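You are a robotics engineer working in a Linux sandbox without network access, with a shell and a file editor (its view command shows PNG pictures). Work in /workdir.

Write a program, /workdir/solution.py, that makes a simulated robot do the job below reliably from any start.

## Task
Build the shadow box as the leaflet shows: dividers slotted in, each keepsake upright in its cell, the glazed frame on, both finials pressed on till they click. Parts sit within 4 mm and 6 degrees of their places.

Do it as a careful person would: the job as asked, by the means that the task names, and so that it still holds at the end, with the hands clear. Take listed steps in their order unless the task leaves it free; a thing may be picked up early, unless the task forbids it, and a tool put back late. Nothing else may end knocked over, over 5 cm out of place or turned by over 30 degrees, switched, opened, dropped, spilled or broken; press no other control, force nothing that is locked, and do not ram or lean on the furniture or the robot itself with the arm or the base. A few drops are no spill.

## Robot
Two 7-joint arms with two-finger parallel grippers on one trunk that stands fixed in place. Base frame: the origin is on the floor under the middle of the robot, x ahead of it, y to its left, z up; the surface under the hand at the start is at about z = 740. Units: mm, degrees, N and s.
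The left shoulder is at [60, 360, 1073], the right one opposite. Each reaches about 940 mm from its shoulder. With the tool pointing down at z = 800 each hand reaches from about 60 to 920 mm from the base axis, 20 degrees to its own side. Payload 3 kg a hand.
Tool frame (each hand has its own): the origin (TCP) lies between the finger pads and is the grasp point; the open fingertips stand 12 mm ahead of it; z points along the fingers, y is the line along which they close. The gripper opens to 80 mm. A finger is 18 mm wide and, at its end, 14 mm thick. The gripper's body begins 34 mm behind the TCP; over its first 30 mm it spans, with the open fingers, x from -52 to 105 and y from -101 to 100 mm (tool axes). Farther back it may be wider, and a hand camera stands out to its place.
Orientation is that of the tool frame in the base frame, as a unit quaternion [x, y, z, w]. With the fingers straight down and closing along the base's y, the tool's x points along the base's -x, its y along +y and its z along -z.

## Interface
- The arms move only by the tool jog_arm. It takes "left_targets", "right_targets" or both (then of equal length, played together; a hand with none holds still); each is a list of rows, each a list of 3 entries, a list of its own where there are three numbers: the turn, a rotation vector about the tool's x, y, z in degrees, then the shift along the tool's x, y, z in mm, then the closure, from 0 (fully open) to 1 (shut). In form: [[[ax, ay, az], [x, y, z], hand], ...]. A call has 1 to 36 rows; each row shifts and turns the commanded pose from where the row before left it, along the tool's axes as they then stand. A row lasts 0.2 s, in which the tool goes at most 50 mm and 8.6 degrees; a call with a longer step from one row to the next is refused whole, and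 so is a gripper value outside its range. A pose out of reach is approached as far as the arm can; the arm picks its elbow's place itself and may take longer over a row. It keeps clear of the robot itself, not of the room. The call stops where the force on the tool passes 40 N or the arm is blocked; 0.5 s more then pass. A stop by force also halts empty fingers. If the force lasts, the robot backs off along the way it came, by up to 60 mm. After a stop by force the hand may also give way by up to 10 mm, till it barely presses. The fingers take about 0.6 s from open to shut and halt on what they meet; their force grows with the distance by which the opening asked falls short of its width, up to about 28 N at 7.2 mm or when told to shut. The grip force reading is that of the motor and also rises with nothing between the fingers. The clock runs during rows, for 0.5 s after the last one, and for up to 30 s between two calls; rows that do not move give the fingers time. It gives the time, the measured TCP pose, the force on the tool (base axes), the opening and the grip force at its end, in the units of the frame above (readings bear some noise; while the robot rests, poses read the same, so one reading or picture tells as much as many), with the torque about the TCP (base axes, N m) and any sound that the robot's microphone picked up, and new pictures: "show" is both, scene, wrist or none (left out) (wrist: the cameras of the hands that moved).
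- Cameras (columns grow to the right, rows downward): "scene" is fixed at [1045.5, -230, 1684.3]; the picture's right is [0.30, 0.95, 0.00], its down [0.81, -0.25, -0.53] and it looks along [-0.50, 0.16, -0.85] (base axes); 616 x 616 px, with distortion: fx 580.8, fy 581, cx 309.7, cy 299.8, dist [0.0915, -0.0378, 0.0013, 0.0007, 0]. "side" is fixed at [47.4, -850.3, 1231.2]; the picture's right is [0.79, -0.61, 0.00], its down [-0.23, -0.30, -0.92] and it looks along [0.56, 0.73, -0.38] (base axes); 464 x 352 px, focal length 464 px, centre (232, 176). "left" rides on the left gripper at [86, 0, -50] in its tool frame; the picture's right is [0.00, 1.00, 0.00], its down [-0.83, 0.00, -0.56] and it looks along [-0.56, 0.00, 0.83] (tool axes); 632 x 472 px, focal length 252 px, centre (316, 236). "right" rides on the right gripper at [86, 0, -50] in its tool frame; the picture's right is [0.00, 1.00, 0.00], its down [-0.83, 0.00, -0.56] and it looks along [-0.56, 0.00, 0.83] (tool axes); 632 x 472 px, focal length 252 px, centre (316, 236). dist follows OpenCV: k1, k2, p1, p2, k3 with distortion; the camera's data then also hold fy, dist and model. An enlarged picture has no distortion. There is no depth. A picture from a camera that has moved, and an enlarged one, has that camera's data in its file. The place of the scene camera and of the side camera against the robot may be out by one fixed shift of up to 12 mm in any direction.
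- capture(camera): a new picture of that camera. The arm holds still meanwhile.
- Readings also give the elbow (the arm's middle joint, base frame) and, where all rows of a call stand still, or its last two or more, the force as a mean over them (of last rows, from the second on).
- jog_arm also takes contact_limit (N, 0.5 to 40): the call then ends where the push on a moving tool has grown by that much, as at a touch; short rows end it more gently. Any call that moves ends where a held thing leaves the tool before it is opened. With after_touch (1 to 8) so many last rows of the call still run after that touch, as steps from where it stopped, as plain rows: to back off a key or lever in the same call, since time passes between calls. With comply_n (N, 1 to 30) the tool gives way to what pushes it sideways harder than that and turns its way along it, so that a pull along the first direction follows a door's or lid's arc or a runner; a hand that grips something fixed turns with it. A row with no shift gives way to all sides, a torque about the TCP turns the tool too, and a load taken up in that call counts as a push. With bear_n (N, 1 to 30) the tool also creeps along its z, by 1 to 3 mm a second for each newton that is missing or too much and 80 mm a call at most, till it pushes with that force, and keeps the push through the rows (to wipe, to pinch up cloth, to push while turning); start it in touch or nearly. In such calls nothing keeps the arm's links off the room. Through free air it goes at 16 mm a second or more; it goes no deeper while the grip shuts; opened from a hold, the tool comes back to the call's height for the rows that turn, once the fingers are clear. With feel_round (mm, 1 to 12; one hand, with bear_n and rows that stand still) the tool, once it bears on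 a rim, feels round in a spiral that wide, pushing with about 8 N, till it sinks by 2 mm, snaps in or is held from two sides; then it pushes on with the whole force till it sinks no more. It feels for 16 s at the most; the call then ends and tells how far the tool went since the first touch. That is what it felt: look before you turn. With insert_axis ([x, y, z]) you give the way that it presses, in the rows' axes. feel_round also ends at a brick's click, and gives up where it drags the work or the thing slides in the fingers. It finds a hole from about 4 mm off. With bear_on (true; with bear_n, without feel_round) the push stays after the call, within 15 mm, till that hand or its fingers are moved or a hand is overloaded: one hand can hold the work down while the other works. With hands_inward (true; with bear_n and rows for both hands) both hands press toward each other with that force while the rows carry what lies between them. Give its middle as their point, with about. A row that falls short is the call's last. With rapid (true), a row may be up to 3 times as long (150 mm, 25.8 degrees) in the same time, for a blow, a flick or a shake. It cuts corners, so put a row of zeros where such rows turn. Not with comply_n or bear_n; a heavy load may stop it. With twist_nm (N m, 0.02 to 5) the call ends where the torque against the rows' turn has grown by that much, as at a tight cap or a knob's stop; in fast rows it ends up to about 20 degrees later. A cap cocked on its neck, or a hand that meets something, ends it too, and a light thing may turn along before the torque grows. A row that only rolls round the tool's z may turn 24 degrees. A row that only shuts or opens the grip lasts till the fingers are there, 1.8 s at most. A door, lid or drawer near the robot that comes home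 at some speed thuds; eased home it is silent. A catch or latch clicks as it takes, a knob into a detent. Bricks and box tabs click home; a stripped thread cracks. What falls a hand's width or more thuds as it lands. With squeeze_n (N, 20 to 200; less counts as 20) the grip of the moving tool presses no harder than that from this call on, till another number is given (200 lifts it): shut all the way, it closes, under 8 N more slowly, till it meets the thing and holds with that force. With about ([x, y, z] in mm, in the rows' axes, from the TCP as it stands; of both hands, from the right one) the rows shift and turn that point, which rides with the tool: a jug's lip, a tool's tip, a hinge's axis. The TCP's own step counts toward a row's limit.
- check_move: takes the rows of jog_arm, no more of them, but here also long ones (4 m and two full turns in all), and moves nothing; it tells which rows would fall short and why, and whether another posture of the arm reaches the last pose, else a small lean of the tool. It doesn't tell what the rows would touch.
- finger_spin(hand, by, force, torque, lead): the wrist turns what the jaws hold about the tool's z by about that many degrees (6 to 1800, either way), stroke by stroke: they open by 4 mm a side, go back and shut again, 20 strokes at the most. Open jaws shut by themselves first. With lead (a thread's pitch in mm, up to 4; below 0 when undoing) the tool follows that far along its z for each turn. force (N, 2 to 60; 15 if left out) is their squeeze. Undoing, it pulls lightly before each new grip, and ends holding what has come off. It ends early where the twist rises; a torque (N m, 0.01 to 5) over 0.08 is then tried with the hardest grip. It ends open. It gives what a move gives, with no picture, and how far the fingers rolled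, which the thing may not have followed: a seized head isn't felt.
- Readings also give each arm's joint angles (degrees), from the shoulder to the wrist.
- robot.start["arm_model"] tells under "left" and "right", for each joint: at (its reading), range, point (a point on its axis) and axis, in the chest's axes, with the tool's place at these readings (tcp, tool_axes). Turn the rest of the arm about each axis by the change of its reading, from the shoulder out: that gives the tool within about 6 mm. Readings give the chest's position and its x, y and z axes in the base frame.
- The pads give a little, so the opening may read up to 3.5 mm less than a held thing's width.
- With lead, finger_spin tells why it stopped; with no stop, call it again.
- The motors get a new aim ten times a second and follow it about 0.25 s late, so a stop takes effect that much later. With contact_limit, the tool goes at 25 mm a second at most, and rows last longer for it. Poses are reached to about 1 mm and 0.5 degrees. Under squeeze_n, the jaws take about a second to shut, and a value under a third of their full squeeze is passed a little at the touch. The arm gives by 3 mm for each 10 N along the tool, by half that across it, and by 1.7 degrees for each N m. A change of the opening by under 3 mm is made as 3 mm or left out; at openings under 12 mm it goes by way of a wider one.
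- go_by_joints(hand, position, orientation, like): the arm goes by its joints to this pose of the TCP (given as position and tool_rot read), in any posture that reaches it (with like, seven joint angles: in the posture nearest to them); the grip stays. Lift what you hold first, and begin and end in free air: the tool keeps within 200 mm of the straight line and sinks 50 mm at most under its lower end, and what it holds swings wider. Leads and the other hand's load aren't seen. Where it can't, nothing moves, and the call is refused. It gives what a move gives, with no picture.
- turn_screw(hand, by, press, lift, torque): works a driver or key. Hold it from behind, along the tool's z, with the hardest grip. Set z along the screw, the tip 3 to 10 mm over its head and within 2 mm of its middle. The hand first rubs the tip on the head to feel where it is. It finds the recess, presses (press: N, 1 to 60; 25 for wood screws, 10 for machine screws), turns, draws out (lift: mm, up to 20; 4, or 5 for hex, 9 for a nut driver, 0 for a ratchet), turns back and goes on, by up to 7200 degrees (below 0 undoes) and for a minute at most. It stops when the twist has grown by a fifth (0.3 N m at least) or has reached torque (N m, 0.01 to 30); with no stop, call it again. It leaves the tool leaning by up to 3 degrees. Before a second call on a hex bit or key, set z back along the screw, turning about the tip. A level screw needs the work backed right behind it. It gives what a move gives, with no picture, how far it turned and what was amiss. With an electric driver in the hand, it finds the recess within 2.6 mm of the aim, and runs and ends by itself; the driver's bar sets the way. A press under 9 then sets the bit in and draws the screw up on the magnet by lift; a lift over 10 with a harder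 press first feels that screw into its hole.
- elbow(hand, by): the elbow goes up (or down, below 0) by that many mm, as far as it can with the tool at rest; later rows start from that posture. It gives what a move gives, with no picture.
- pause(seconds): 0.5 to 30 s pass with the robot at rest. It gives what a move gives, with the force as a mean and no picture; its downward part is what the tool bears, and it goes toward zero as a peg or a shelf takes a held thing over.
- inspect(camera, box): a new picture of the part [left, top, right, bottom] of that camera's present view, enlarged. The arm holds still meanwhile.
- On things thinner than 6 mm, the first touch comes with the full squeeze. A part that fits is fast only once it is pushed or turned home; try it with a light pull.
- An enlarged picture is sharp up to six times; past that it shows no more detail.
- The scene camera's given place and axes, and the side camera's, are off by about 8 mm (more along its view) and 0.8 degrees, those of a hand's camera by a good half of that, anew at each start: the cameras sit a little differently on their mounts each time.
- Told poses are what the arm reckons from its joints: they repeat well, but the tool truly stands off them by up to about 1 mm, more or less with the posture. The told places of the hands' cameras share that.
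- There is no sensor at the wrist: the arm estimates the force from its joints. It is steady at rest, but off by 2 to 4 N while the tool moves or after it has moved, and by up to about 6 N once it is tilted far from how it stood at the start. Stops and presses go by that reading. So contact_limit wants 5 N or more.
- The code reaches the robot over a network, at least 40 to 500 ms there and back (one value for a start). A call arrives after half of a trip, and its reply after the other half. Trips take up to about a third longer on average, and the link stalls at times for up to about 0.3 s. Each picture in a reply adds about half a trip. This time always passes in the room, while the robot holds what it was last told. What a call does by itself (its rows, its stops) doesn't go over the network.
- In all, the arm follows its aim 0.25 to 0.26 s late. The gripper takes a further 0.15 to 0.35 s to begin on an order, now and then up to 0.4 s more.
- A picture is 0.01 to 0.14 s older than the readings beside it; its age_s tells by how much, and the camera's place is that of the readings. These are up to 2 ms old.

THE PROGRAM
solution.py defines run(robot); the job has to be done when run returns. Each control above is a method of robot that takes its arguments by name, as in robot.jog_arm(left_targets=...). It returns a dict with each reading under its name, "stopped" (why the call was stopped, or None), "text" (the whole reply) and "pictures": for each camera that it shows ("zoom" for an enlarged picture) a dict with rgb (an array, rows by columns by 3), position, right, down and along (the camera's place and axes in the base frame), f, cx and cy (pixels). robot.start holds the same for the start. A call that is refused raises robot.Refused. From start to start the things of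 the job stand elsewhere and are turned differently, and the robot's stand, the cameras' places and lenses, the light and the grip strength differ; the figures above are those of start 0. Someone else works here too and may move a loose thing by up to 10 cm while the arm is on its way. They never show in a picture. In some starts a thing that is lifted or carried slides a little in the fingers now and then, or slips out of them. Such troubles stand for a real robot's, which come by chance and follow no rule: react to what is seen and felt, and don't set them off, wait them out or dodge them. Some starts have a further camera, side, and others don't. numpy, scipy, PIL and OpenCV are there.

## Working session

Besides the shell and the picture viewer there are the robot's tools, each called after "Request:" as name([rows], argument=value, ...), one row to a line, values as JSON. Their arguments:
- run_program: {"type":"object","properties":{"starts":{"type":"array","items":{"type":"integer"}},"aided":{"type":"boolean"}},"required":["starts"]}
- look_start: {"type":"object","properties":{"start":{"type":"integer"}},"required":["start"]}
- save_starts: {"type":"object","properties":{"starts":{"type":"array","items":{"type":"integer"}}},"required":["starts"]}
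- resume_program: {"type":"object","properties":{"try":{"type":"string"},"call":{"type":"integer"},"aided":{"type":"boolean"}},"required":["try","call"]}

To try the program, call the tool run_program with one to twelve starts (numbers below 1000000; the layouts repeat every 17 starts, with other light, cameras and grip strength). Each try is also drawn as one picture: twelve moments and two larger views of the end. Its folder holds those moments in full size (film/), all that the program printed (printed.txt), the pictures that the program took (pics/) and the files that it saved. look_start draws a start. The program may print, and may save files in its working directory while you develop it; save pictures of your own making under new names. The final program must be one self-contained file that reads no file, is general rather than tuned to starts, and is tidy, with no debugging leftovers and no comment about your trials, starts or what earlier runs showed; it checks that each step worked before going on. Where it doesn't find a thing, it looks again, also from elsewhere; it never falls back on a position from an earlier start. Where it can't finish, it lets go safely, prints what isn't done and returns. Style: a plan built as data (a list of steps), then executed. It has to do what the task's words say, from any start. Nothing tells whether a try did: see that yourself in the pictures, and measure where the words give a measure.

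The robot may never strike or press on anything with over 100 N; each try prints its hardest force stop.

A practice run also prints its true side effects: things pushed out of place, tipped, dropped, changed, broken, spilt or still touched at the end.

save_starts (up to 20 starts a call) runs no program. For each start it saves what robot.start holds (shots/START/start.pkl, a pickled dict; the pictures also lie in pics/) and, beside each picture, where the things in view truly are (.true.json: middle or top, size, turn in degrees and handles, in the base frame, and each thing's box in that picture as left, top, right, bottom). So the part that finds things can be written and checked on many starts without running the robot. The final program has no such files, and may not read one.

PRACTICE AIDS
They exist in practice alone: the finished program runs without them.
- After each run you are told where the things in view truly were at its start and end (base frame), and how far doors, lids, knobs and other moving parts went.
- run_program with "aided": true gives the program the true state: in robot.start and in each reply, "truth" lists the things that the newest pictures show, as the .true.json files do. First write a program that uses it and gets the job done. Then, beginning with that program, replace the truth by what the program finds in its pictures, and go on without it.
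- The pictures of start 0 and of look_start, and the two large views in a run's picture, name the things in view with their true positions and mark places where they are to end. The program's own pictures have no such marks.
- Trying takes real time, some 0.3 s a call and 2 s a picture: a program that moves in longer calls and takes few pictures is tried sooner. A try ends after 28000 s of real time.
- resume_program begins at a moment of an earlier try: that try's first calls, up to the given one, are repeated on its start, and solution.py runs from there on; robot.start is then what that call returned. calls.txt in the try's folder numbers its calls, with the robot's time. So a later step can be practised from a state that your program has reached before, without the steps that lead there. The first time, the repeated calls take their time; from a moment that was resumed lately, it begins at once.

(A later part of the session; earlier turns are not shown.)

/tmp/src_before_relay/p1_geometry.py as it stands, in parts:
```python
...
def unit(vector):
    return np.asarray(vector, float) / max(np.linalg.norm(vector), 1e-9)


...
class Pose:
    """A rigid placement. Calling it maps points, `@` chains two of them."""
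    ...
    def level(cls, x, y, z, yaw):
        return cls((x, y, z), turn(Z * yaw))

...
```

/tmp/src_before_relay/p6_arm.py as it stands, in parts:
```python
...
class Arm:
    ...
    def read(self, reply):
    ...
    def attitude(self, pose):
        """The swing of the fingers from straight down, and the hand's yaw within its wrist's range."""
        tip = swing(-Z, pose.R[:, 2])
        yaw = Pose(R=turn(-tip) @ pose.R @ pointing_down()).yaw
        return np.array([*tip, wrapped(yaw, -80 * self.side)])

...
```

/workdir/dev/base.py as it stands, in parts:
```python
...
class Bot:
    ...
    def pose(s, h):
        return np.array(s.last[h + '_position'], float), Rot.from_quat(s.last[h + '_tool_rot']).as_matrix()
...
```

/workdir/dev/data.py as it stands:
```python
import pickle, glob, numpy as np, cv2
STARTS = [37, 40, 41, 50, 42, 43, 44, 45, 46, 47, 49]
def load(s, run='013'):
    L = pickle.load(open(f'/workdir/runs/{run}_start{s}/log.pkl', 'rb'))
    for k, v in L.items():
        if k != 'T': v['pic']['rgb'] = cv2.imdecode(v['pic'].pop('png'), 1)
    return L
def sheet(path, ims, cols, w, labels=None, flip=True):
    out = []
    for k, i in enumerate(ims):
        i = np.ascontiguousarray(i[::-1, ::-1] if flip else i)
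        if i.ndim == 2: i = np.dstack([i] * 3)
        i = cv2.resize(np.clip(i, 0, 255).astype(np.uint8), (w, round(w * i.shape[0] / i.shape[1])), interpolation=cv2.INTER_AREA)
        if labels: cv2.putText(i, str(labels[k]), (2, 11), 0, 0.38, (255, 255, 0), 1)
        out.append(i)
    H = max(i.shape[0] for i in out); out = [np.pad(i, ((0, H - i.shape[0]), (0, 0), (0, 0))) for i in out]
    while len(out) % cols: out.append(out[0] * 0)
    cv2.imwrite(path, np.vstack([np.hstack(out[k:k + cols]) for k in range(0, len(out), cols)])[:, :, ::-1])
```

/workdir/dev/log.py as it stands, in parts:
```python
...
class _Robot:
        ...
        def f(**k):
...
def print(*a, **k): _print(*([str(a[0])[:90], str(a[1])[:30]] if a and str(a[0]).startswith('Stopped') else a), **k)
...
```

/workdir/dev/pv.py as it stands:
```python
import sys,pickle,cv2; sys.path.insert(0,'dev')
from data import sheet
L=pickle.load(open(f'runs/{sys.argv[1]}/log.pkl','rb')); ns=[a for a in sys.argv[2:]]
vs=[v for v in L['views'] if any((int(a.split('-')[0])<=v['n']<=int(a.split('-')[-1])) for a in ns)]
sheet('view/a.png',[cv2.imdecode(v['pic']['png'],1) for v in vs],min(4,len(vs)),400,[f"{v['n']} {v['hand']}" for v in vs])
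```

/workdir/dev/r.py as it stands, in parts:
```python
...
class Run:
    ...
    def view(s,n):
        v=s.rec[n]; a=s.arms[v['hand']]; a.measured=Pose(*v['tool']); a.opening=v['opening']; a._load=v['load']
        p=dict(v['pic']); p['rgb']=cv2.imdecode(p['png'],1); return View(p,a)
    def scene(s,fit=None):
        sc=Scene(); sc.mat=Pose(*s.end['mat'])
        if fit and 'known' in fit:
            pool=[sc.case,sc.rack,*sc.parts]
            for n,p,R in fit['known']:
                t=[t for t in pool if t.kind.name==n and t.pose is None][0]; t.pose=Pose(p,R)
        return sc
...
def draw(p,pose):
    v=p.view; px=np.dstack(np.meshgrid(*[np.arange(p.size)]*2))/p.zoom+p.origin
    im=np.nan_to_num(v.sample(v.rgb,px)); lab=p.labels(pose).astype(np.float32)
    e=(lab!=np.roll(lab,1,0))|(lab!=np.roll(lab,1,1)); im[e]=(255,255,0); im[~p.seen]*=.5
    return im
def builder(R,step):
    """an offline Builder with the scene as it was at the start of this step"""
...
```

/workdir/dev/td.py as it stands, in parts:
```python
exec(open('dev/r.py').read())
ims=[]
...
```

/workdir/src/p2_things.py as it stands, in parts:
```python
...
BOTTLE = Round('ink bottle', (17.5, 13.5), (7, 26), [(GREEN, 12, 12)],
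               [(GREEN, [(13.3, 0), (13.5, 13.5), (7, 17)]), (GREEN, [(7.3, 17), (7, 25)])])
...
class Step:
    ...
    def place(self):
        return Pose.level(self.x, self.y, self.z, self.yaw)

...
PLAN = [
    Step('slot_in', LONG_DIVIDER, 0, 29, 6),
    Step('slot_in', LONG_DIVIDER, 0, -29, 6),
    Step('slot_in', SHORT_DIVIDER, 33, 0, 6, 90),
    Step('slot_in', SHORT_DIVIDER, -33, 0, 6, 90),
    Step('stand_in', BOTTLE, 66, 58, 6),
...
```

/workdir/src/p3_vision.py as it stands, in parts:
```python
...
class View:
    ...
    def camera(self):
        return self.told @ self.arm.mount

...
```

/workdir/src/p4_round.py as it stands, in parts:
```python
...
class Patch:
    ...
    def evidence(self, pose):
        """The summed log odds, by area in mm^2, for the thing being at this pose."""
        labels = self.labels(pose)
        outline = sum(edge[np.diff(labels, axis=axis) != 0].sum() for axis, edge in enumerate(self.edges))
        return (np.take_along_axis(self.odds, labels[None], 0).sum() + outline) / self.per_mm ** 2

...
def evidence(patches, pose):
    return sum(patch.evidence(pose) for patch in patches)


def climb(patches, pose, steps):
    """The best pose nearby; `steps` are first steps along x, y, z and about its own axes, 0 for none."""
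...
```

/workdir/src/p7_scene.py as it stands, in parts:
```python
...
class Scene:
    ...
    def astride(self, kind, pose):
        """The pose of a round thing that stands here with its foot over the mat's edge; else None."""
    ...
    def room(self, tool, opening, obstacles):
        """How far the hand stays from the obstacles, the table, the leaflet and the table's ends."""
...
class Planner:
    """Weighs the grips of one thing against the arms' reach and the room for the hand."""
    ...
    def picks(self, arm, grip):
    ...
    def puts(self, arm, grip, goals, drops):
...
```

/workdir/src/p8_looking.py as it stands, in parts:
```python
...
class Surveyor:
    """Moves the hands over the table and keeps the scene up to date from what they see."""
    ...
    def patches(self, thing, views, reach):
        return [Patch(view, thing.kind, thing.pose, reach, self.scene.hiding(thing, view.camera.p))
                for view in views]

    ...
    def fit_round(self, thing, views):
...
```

```bash
cd /workdir; cat > /tmp/s8.py <<'E'
exec(open('dev/r.py').read())
R=Run('043_start185'); S,th=builder(R,3); sc=S.scene; th.pose=Pose.level(850,219,753,90.1)
pl=Planner(sc,th); goals=[(0,sc.case.pose@PLAN[3].place@s) for s in th.kind.turns]
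arm=S.arms[0]
for g in th.kind.grips:
    for sym in th.kind.turns[:1]:
        tool=th.pose@sym@g.pose; f=tool.R[:,2]; fl=tool.p-207*f-arm.shoulder; w=fl-88*unit(fl-f*(fl@f))
        if g.cost<12: print(g.pose.p,arm.attitude(tool),round(np.linalg.norm(w)),[round(sc.room(tool,g.width+s,pl.obstacles),1) for s in (15,5)],len(list(pl.picks(arm,g))),len(list(pl.puts(arm,g,goals,(0,)))))
R=Run('043_start183')
for j in R.L['joints']:
    if 660<j[0]<745: print(j[0],j[1],np.array(j[3][0]),np.array(j[3][3]))
E
python /tmp/s8.py | sed 's/np.float64//g'; python - <<'E'
import pickle
s=pickle.load(open('/workdir/shots/0/start.pkl','rb')) if __import__('os').path.exists('/workdir/shots/0/start.pkl') else None
m=s['arm_model']['right']
print([ (j['at'],j['range']) for j in (m['joints'] if 'joints' in m else m)])
E
```

```text
[ 0.  0. 25.] [ 0.   0.   0.  90.1] 720 [(-25.8), (-25.8)] 0 2
[ 0.  0. 25.] [  0.    0.    0.  -89.9] 720 [(-25.8), (-25.8)] 0 2
[16.  0. 25.] [ 0.   0.   0.  90.1] 717 [(2.0), (2.0)] 0 1
[16.  0. 25.] [  0.    0.    0.  -89.9] 717 [(2.0), (2.0)] 0 1
[-16.   0.  25.] [ 0.   0.   0.  90.1] 723 [(-25.8), (-25.8)] 0 1
[-16.   0.  25.] [  0.    0.    0.  -89.9] 723 [(-25.8), (-25.8)] 0 1
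[ 0.  0. 25.] [10.   0.  -0.  90.1] 727 [(-28.6), (-28.6)] 0 1
[ 0.  0. 25.] [-10.   -0.    0.   90.1] 715 [(-23.6), (-23.6)] 0 1
[ 0.  0. 25.] [-10.   -0.    0.  -89.9] 715 [(-23.6), (-23.6)] 0 1
[ 0.  0. 25.] [ 10.    0.   -0.  -89.9] 727 [(-28.6), (-28.6)] 0 1
[16.  0. 25.] [10.   0.  -0.  90.1] 724 [(0.8), (0.8)] 0 0
[16.  0. 25.] [-10.   -0.    0.   90.1] 713 [(0.6), (0.6)] 0 1
[16.  0. 25.] [-10.   -0.    0.  -89.9] 713 [(0.6), (0.6)] 0 1
[16.  0. 25.] [ 10.    0.   -0.  -89.9] 724 [(0.8), (0.8)] 0 0
[-16.   0.  25.] [10.   0.  -0.  90.1] 731 [(-28.6), (-28.6)] 0 1
[-16.   0.  25.] [-10.   -0.    0.   90.1] 717 [(-23.6), (-23.6)] 0 0
[-16.   0.  25.] [-10.   -0.    0.  -89.9] 717 [(-23.6), (-23.6)] 0 0
[-16.   0.  25.] [ 10.    0.   -0.  -89.9] 731 [(-28.6), (-28.6)] 0 1
[56.  0. 25.] [ 0.   0.   0.  90.1] 712 [(2.0), (2.0)] 0 1
[56.  0. 25.] [  0.    0.    0.  -89.9] 712 [(2.0), (2.0)] 0 1
[-56.   0.  25.] [ 0.   0.   0.  90.1] 732 [(-25.9), (-25.9)] 0 1
[-56.   0.  25.] [  0.    0.    0.  -89.9] 732 [(-25.9), (-25.9)] 0 1
[ 0.  0. 25.] [20.   0.  -0.  90.1] 736 [(-31.9), (-31.9)] 0 1
[ 0.  0. 25.] [-20.   -0.    0.   90.1] 712 [(0.2), (0.2)] 0 1
[ 0.  0. 25.] [-20.   -0.    0.  -89.9] 712 [(0.2), (0.2)] 0 1
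[ 0.  0. 25.] [ 20.    0.   -0.  -89.9] 736 [(-31.9), (-31.9)] 0 1
662 jog_arm [ 708.8 -192.7  857.3] [  4.6  36.8  11.1  98.9 -10.   45.2   6.1]
663 jog_arm [ 694.1 -282.4  780.6] [ -1.3  40.9   8.5 105.4 -10.7  34.3  -0.6]
664 jog_arm [ 694.5 -282.7  779.3] [ -1.7  41.1   8.9 105.4 -10.3  34.2  -1. ]
665 jog_arm [ 693.5 -282.4  780.4] [ -1.7  40.9   8.9 105.6 -10.3  34.2  -1. ]
666 jog_arm [ 694.2 -283.   779.4] [ -1.7  41.1   8.8 105.4 -10.3  34.2  -1. ]
667 jog_arm [ 694.1 -281.7  779.4] [ -1.6  41.1   8.9 105.4 -10.3  34.2  -0.9]
669 jog_arm [ 694.3 -281.5  764.5] [ -1.3  43.    8.5 104.7 -10.6  33.   -0.8]
670 jog_arm [ 694.2 -282.   763.8] [ -1.4  43.1   8.6 104.3 -10.4  33.8  -0.9]
671 jog_arm [ 693.7 -281.6  783.7] [ -1.8  40.6   9.1 105.3  -9.9  35.3  -1.3]
672 jog_arm [595.3  -0.8 825.8] [  9.9  39.6  25.8 104.1 -24.3  42.2 -40. ]
673 jog_arm [595.3  -0.8 825.9] [  9.9  39.6  25.8 104.1 -24.3  42.2 -40. ]
674 jog_arm [595.2  -0.5 820. ] [ 10.1  40.2  25.5 104.  -24.6  41.7 -39.8]
675 jog_arm [595.5  -0.6 819.8] [ 10.1  40.1  25.4 104.3 -25.   41.1 -40. ]
676 jog_arm [595.4  -0.5 797.9] [ 11.3  42.5  24.  103.6 -26.2  39.3 -39. ]
677 jog_arm [595.4  -0.5 797.2] [ 10.9  42.7  24.3 103.6 -25.9  39.3 -39.4]
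678 jog_arm [595.3  -1.2 831.4] [  9.5  38.8  26.1 104.6 -24.   42.1 -40.6]
680 jog_arm [700.8  62.5 961.4] [25.  54.9 13.3 50.4 -3.5 80.2 33.4]
682 jog_arm [721.3 -76.  954.1] [15.3 49.8 11.2 58.8 -2.8 85.9 24. ]
685 jog_arm [699.7  62.  960.4] [25.1 54.4 12.7 51.3 -2.9 79.7 33.2]
687 jog_arm [720.9 -76.5 953.3] [14.2 49.6 13.  59.6 -4.  85.3 24.5]
690 jog_arm [ 478.2 -110.6  848.8] [ 16.1  13.6  13.9 140.   -7.9  26.8  36.8]
692 jog_arm [ 513.6 -185.6  869.4] [  6.1  15.5  13.5 129.6   1.7  49.4  18.2]
694 jog_arm [ 478.8 -260.1  848.8] [  3.2   6.5   9.7 150.7  -3.4  22.8  15.8]
696 jog_arm [ 468.7 -224.7  823.8] [-17.7  12.9  34.4 153.6  16.2   9.8 -75.3]
700 jog_arm [701.4  61.4 960.5] [26.8 54.3  9.2 51.   0.  79.7 32.7]
702 jog_arm [720.2 -76.8 953.3] [17.4 48.8  7.3 60.2  0.3 84.9 23.4]
704 jog_arm [ 463.1 -186.6  772.8] [114.6  68.6 -60.  144.3 131.1  29.6 -50.2]
705 jog_arm [ 462.4 -185.8  772.7] [114.8  68.5 -60.  144.3 131.1  29.5 -50.1]
706 jog_arm [ 461.7 -186.6  772.9] [114.9  68.6 -59.9 144.5 131.9  29.4 -50.1]
707 jog_arm [ 462.9 -186.2  773. ] [114.5  68.2 -60.1 144.4 130.7  29.9 -50.2]
708 jog_arm [ 461.9 -186.5  772.9] [114.8  68.5 -60.  144.4 131.1  29.5 -50.2]
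710 jog_arm [ 471.5 -186.8  756.8] [112.3  71.2 -58.3 141.8 133.   30.3 -50.8]
711 jog_arm [ 471.6 -186.8  757. ] [112.3  71.2 -58.3 141.8 133.   30.3 -50.8]
712 jog_arm [ 471.7 -186.8  777. ] [113.5  68.4 -60.7 143.6 129.8  29.7 -50.2]
713 elbow [ 471.7 -186.4  777.3] [  84.8   40.6  -45.7  134.8  157.     7.4 -104.6]
714 jog_arm [ 678.9 -105.4  826.8] [  25.5   49.5   10.2   84.4  124.6  -28.8 -103.5]
716 jog_arm [ 678.8 -105.4  826.7] [  25.5   49.5   10.2   84.4  124.6  -28.8 -103.5]
717 jog_arm [ 679.  -105.3  822.3] [  25.8   50.     9.8   84.5  124.3  -28.4 -102.8]
718 jog_arm [ 679.4 -105.   812.6] [  26.5   51.     9.1   84.2  123.4  -27.7 -101.6]
719 jog_arm [ 678.9 -105.8  812.6] [  26.5   50.8    8.9   84.6  123.4  -27.5 -101.4]
720 jog_arm [ 678.6 -105.8  847.1] [  23.3   47.8   13.1   84.7  124.5  -31.  -104.9]
724 jog_arm [ 658.8 -169.   867.1] [  22.4   42.5    0.2   84.4  163.3  -32.5 -144.3]
725 jog_arm [ 622.1 -258.7  884.7] [   4.2   30.7   14.6  103.7  149.1  -26.9 -138.7]
727 jog_arm [ 622.  -258.5  884.7] [   4.1   30.7   14.6  103.7  149.1  -26.9 -138.7]
729 jog_arm [ 621.9 -258.4  884.6] [   4.1   30.7   14.6  103.7  149.   -26.9 -138.6]
733 jog_arm [ 621.9 -258.5  884.6] [   4.1   30.7   14.7  103.7  149.   -26.9 -138.6]
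734 jog_arm [ 621.9 -257.8  884.5] [   4.1   30.7   14.7  103.7  148.9  -26.9 -138.5]
743 jog_arm [ 621.9 -258.4  884.6] [   4.    30.7   14.8  103.7  148.8  -26.9 -138.5]Traceback (most recent call last):
  File "<stdin>", line 4, in <module>
TypeError: string indices must be integers, not 'str'
```

```bash
cd /workdir; grep -E '^\s*(24[0-9]|250)\b' runs/043_start182/calls.txt | cut -c1-260; python dev/pv.py 043_start182 227 229 243 259 261 263 264
```

```text
240 468.9 s jog_arm
241 470.4 s jog_arm
242 471.9 s jog_arm
243 472.1 s inspect
244 474.1 s jog_arm
245 476.3 s jog_arm
246 477.9 s jog_arm
247 479.0 s jog_arm
248 479.9 s jog_arm
249 480.1 s check_move
250 482.6 s jog_arm
```

View /workdir/view/a.png

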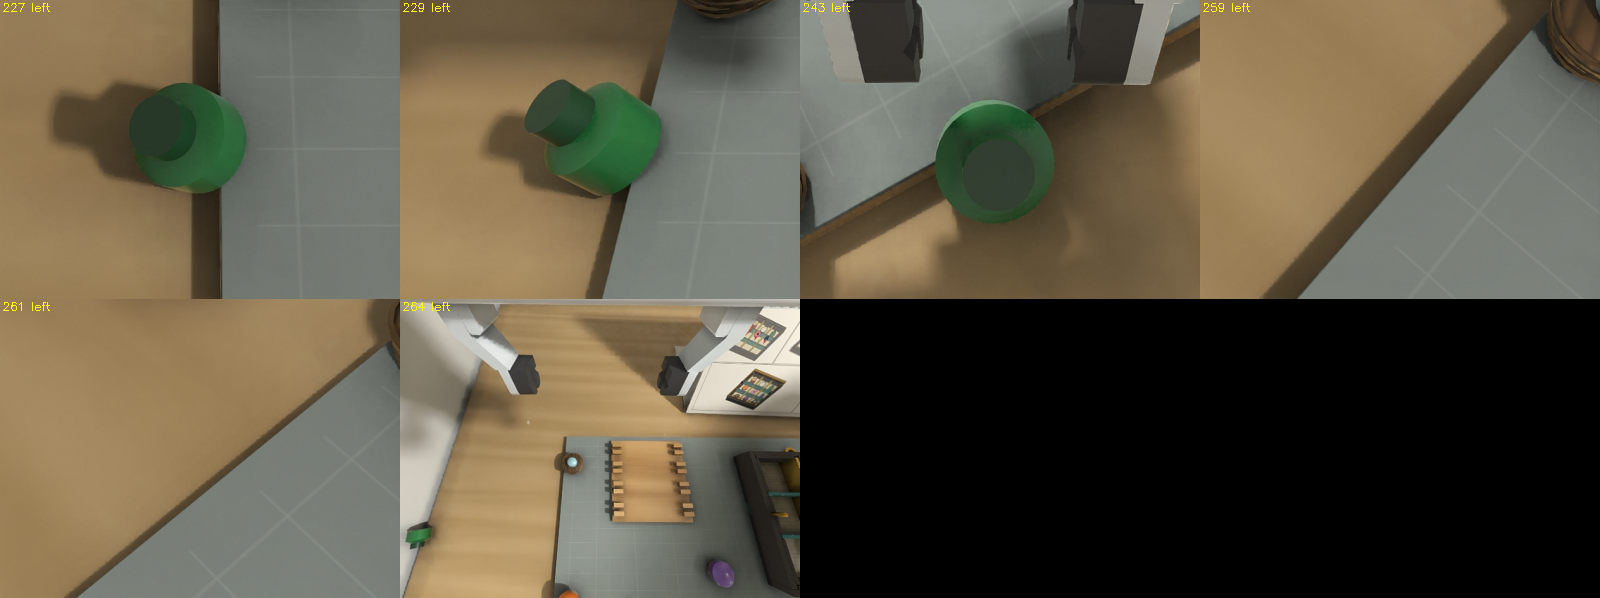

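```bash
cd /workdir; cp solution.py /tmp/dev_solution.py; cat > solution.py <<'E'
import numpy as np, cv2
def run(robot):
    ims=[]
    def note(r):
        print(r['left_gripper_width'], r['left_ft_force'], [(t['centre'],t['tilt']) for t in r.get('truth',[]) if 'bottle' in t['name']])
    def shot():
        r=robot.inspect(camera='left',box=[216,130,416,280]); note(r); ims.append(cv2.resize(r['pictures']['zoom']['rgb'],(480,360)))
    shot()
    r=robot.jog_arm(left_targets=[[[0,0,0],[0,0,0],1]]*3); print(r['text'][-300:]); shot()
    r=robot.jog_arm(left_targets=[[[0,0,0],[0,0,0],1-28.5/80]]*3); shot()
    robot.pause(seconds=1); shot()
    cv2.imwrite('mine.png',np.hstack(ims)[...,::-1])
E
```

```text
(no output)
```

Request:
resume_program(try="043_start182", call=244, aided=true)

```text
start 182: the program crashed; ended at 474 s after 1 calls; force stops 0; side effects: none; picture: runs/044_start182/film.png
truly, at the start (base frame, mm): shadow box case middle [499.0, 0.0, 774.0], turned -90.0 degrees; long teal divider middle [494.0, 270.0, 766.0], turned -90.0 degrees; short yellow divider middle [562.0, 270.0, 766.0], turned -90.0 degrees; long teal divider middle [528.0, 270.0, 766.0], turned -90.0 degrees; short yellow divider middle [596.0, 270.0, 766.0], turned -90.0 degrees; red cotton reel middle [287.0, 45.0, 760.0], turned -84.0 degrees; white watch face middle [310.0, 122.0, 753.0], turned -96.0 degrees; tiny green ink bottle middle [507.0, 431.0, 756.0], turned 13.0 degrees; orange toadstool middle [373.0, 396.0, 761.0], turned 35.0 degrees; pink cast rose middle [308.0, -95.0, 757.0], turned -170.0 degrees; blue thimble middle [318.0, 263.0, 759.0], turned 176.0 degrees; gold cog middle [357.0, 314.0, 754.0], turned -165.0 degrees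; purple china knob middle [411.0, 183.0, 759.0], turned -5.0 degrees; small brown nest middle [569.0, 403.0, 760.0], turned 20.0 degrees; glazed gold frame middle [510.0, -275.0, 754.0], turned -90.0 degrees; black finial middle [355.0, 0.0, 756.0], turned 108.0 degrees
truly, at the end (base frame, mm): shadow box case middle [498.0, 0.0, 774.0], turned -90.0 degrees; long teal divider middle [460.0, 1.0, 767.0], turned -90.0 degrees; short yellow divider middle [489.0, -32.0, 767.0], turned -1.0 degrees; long teal divider middle [518.0, 0.0, 767.0], turned -90.0 degrees; short yellow divider middle [489.0, 33.0, 767.0], turned -1.0 degrees; red cotton reel middle [287.0, 45.0, 760.0], turned -84.0 degrees; white watch face middle [310.0, 122.0, 753.0], turned -96.0 degrees; tiny green ink bottle middle [507.0, 431.0, 756.0], turned 13.0 degrees; orange toadstool middle [373.0, 396.0, 761.0], turned 35.0 degrees; pink cast rose middle [308.0, -95.0, 757.0], turned -170.0 degrees; blue thimble middle [318.0, 263.0, 759.0], turned 176.0 degrees; gold cog middle [357.0, 314.0, 754.0], turned -165.0 degrees; purple china knob middle [411.0, 183.0, 759.0], turned -5.0 degrees; small brown nest middle [569.0, 403.0, 760.0], turned 20.0 degrees; glazed gold frame middle [510.0, -275.0, 754.0], turned -90.0 degrees; black finial middle [355.0, 0.0, 756.0], turned 108.0 degrees
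Traceback (most recent call last):
  File "solution.py", line 8, in run
    shot()
    ~~~~^^
  File "solution.py", line 7, in shot
    r=robot.inspect(camera='left',box=[216,130,416,280]); note(r); ims.append(cv2.resize(r['pictures']['zoom']['rgb'],(480,360)))
                                                          ~~~~^^^
  File "solution.py", line 5, in note
    print(r['left_gripper_width'], r['left_ft_force'], [(t['centre'],t['tilt']) for t in r.get('truth',[]) if 'bottle' in t['name']])
          ~^^^^^^^^^^^^^^^^^^^^^^
KeyError: 'left_gripper_width'
```

```bash
cd /workdir; sed -i "s/print(r\['left_gripper_width'\], r\['left_ft_force'\],/print(/; s/print(r\['text'\]\[-300:\])/print(r['left_gripper_width'], r['left_ft_force'])/" solution.py; python - <<'E'
import pickle
s=pickle.load(open('/workdir/shots/0/start.pkl','rb'))
print(s['arm_model']['right'])
E
ls shots
```

```text
{'at': [4.3, 5.06, 0.96, 119.38, -0.08, 55.56, 5.4], 'range': [[-164.0, 164.0], [-99.0, 99.0], [-164.0, 164.0], [6.0, 174.0], [-164.0, 164.0], [-33.0, 179.0], [-209.0, 119.0]], 'point': [[60.0, -360.0, 0.0], [60.0, -360.0, 0.0], [87.8, -357.9, 314.8], [169.6, -350.4, 307.5], [531.4, -316.9, 158.4], [531.4, -316.9, 158.4], [619.0, -308.7, 51.3]], 'axis': [[0.0, 0.0, 1.0], [-0.075, 0.9972, 0.0], [0.0879, 0.0066, 0.9961], [-0.0916, 0.9958, 0.0015], [0.8212, 0.0764, -0.5656], [-0.0924, 0.9957, 0.0003], [-0.0001, 0.0003, -1.0]], 'slides': [False, False, False, False, False, False, False], 'tcp': [619.0, -308.7, -48.7], 'tool_axes': [[-1.0, 0.0017, 0.0001], [0.0017, 1.0, 0.0003], [-0.0001, 0.0003, -1.0]]}
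0
1
10
11
12
13
14
15
16
2
3
4
5
6
7
8
9
```

Request:
resume_program(try="043_start182", call=244, aided=true)

```text
start 182: the program ran to its end; ended at 481 s after 7 calls; force stops 0; side effects: none; picture: runs/045_start182/film.png
truly, at the start (base frame, mm): shadow box case middle [499.0, 0.0, 774.0], turned -90.0 degrees; long teal divider middle [494.0, 270.0, 766.0], turned -90.0 degrees; short yellow divider middle [562.0, 270.0, 766.0], turned -90.0 degrees; long teal divider middle [528.0, 270.0, 766.0], turned -90.0 degrees; short yellow divider middle [596.0, 270.0, 766.0], turned -90.0 degrees; red cotton reel middle [287.0, 45.0, 760.0], turned -84.0 degrees; white watch face middle [310.0, 122.0, 753.0], turned -96.0 degrees; tiny green ink bottle middle [507.0, 431.0, 756.0], turned 13.0 degrees; orange toadstool middle [373.0, 396.0, 761.0], turned 35.0 degrees; pink cast rose middle [308.0, -95.0, 757.0], turned -170.0 degrees; blue thimble middle [318.0, 263.0, 759.0], turned 176.0 degrees; gold cog middle [357.0, 314.0, 754.0], turned -165.0 degrees; purple china knob middle [411.0, 183.0, 759.0], turned -5.0 degrees; small brown nest middle [569.0, 403.0, 760.0], turned 20.0 degrees; glazed gold frame middle [510.0, -275.0, 754.0], turned -90.0 degrees; black finial middle [355.0, 0.0, 756.0], turned 108.0 degrees
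truly, at the end (base frame, mm): shadow box case middle [498.0, 0.0, 774.0], turned -90.0 degrees; long teal divider middle [460.0, 1.0, 767.0], turned -90.0 degrees; short yellow divider middle [489.0, -32.0, 767.0], turned -1.0 degrees; long teal divider middle [518.0, 0.0, 767.0], turned -90.0 degrees; short yellow divider middle [489.0, 33.0, 767.0], turned -1.0 degrees; red cotton reel middle [287.0, 45.0, 760.0], turned -84.0 degrees; white watch face middle [310.0, 122.0, 753.0], turned -96.0 degrees; tiny green ink bottle middle [508.0, 448.0, 753.0], turned 63.0 degrees; orange toadstool middle [373.0, 396.0, 761.0], turned 35.0 degrees; pink cast rose middle [308.0, -95.0, 757.0], turned -170.0 degrees; blue thimble middle [318.0, 263.0, 759.0], turned 176.0 degrees; gold cog middle [357.0, 314.0, 754.0], turned -165.0 degrees; purple china knob middle [411.0, 183.0, 759.0], turned -5.0 degrees; small brown nest middle [569.0, 403.0, 760.0], turned 20.0 degrees; glazed gold frame middle [510.0, -275.0, 754.0], turned -90.0 degrees; black finial middle [355.0, 0.0, 756.0], turned 108.0 degrees
[([507.0, 431.0, 756.0], 28)]
0.0 [-1.5, -0.2, -0.3]
[([508.0, 448.0, 753.0], 0)]
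[([508.0, 448.0, 753.0], 0)]
[([508.0, 448.0, 753.0], 0)]
```

View /workdir/runs/045_start182/mine.png

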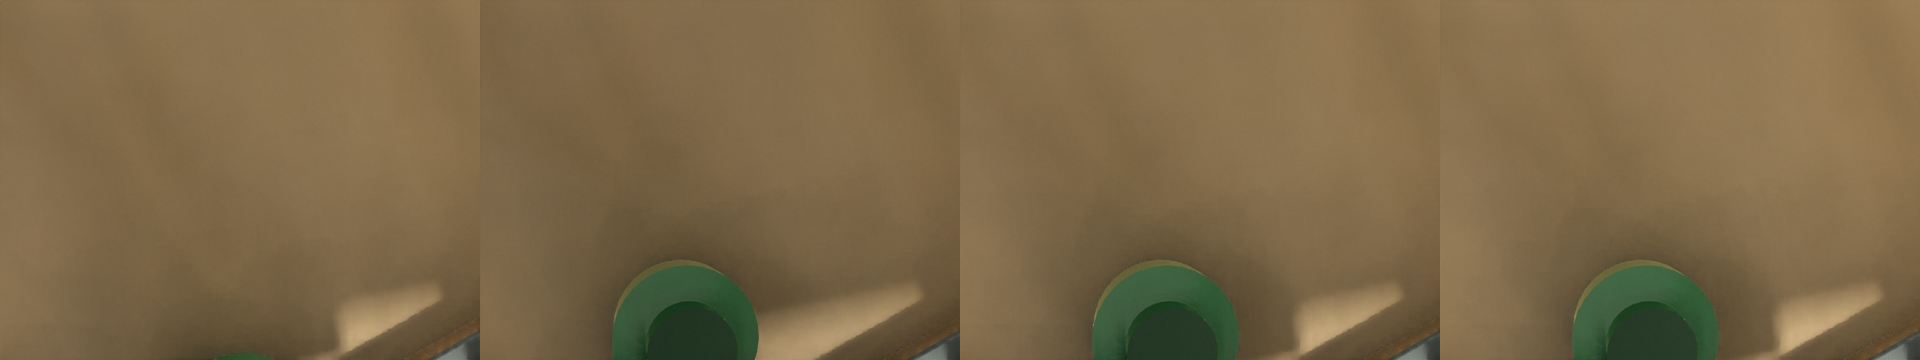

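```bash
cd /workdir; cp /tmp/dev_solution.py solution.py; cat > /tmp/s9.py <<'E'
exec(open('dev/r.py').read())
R=Run('043_start182'); f=[f for f in R.fits if f['views']==[227,229]][0]
S=Surveyor.__new__(Surveyor); S.scene=sc=R.scene(f); th=[p for p in sc.parts if p.kind is BOTTLE][0]
vs=[R.view(n) for n in (227,229)]; print([v.camera.p for v in vs], sc.mat.p, sc.mat.yaw, th.pose.p)
ps=S.patches(th,vs,12); pose=fit_round(ps,th.pose,12); print(pose.p,pose.tilt,pose.yaw,evidence(ps,pose))
ims=[draw(p,pose) for p in ps]
t=sc.astride(BOTTLE,pose); print(t and (t.p,t.tilt))
g=sc.astride(BOTTLE,Pose((507,425,740))); print(g.p,g.tilt,evidence(ps,g)); g=climb(ps,g,(1,1,0,0,0)); print(g.p,g.tilt,evidence(ps,g))
ims+=[draw(p,g) for p in ps]
ps=S.patches(th,vs,12); print('fresh',evidence(ps,pose),evidence(ps,g))
th.pose=pose; p3=S.patches(th,[R.view(243)],7); ims+=[draw(p3[0],pose),draw(p3[0],g)]
sheet('view/a.png',ims,6,300,['']*6)
E
python /tmp/s9.py
```

```text
[array([467.3, 426.4, 947.8]), array([415.4, 350.7, 906.2])] [455.2   0.7 740. ] 90.12109794277829 [506.  426.3 740. ]
[509.3 431.4 746.4] 31.435953748279235 -99.32562234487312 4614.897911961358
(array([509.3, 431.4, 744.3]), 18.897518721766296)
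[507. 425. 746.] 26.707508096845274 3966.0994260757675
[507.3 425.4 746. ] 26.707508096845274 4240.622514584458
fresh 4278.644751605632 4769.70051838077
```

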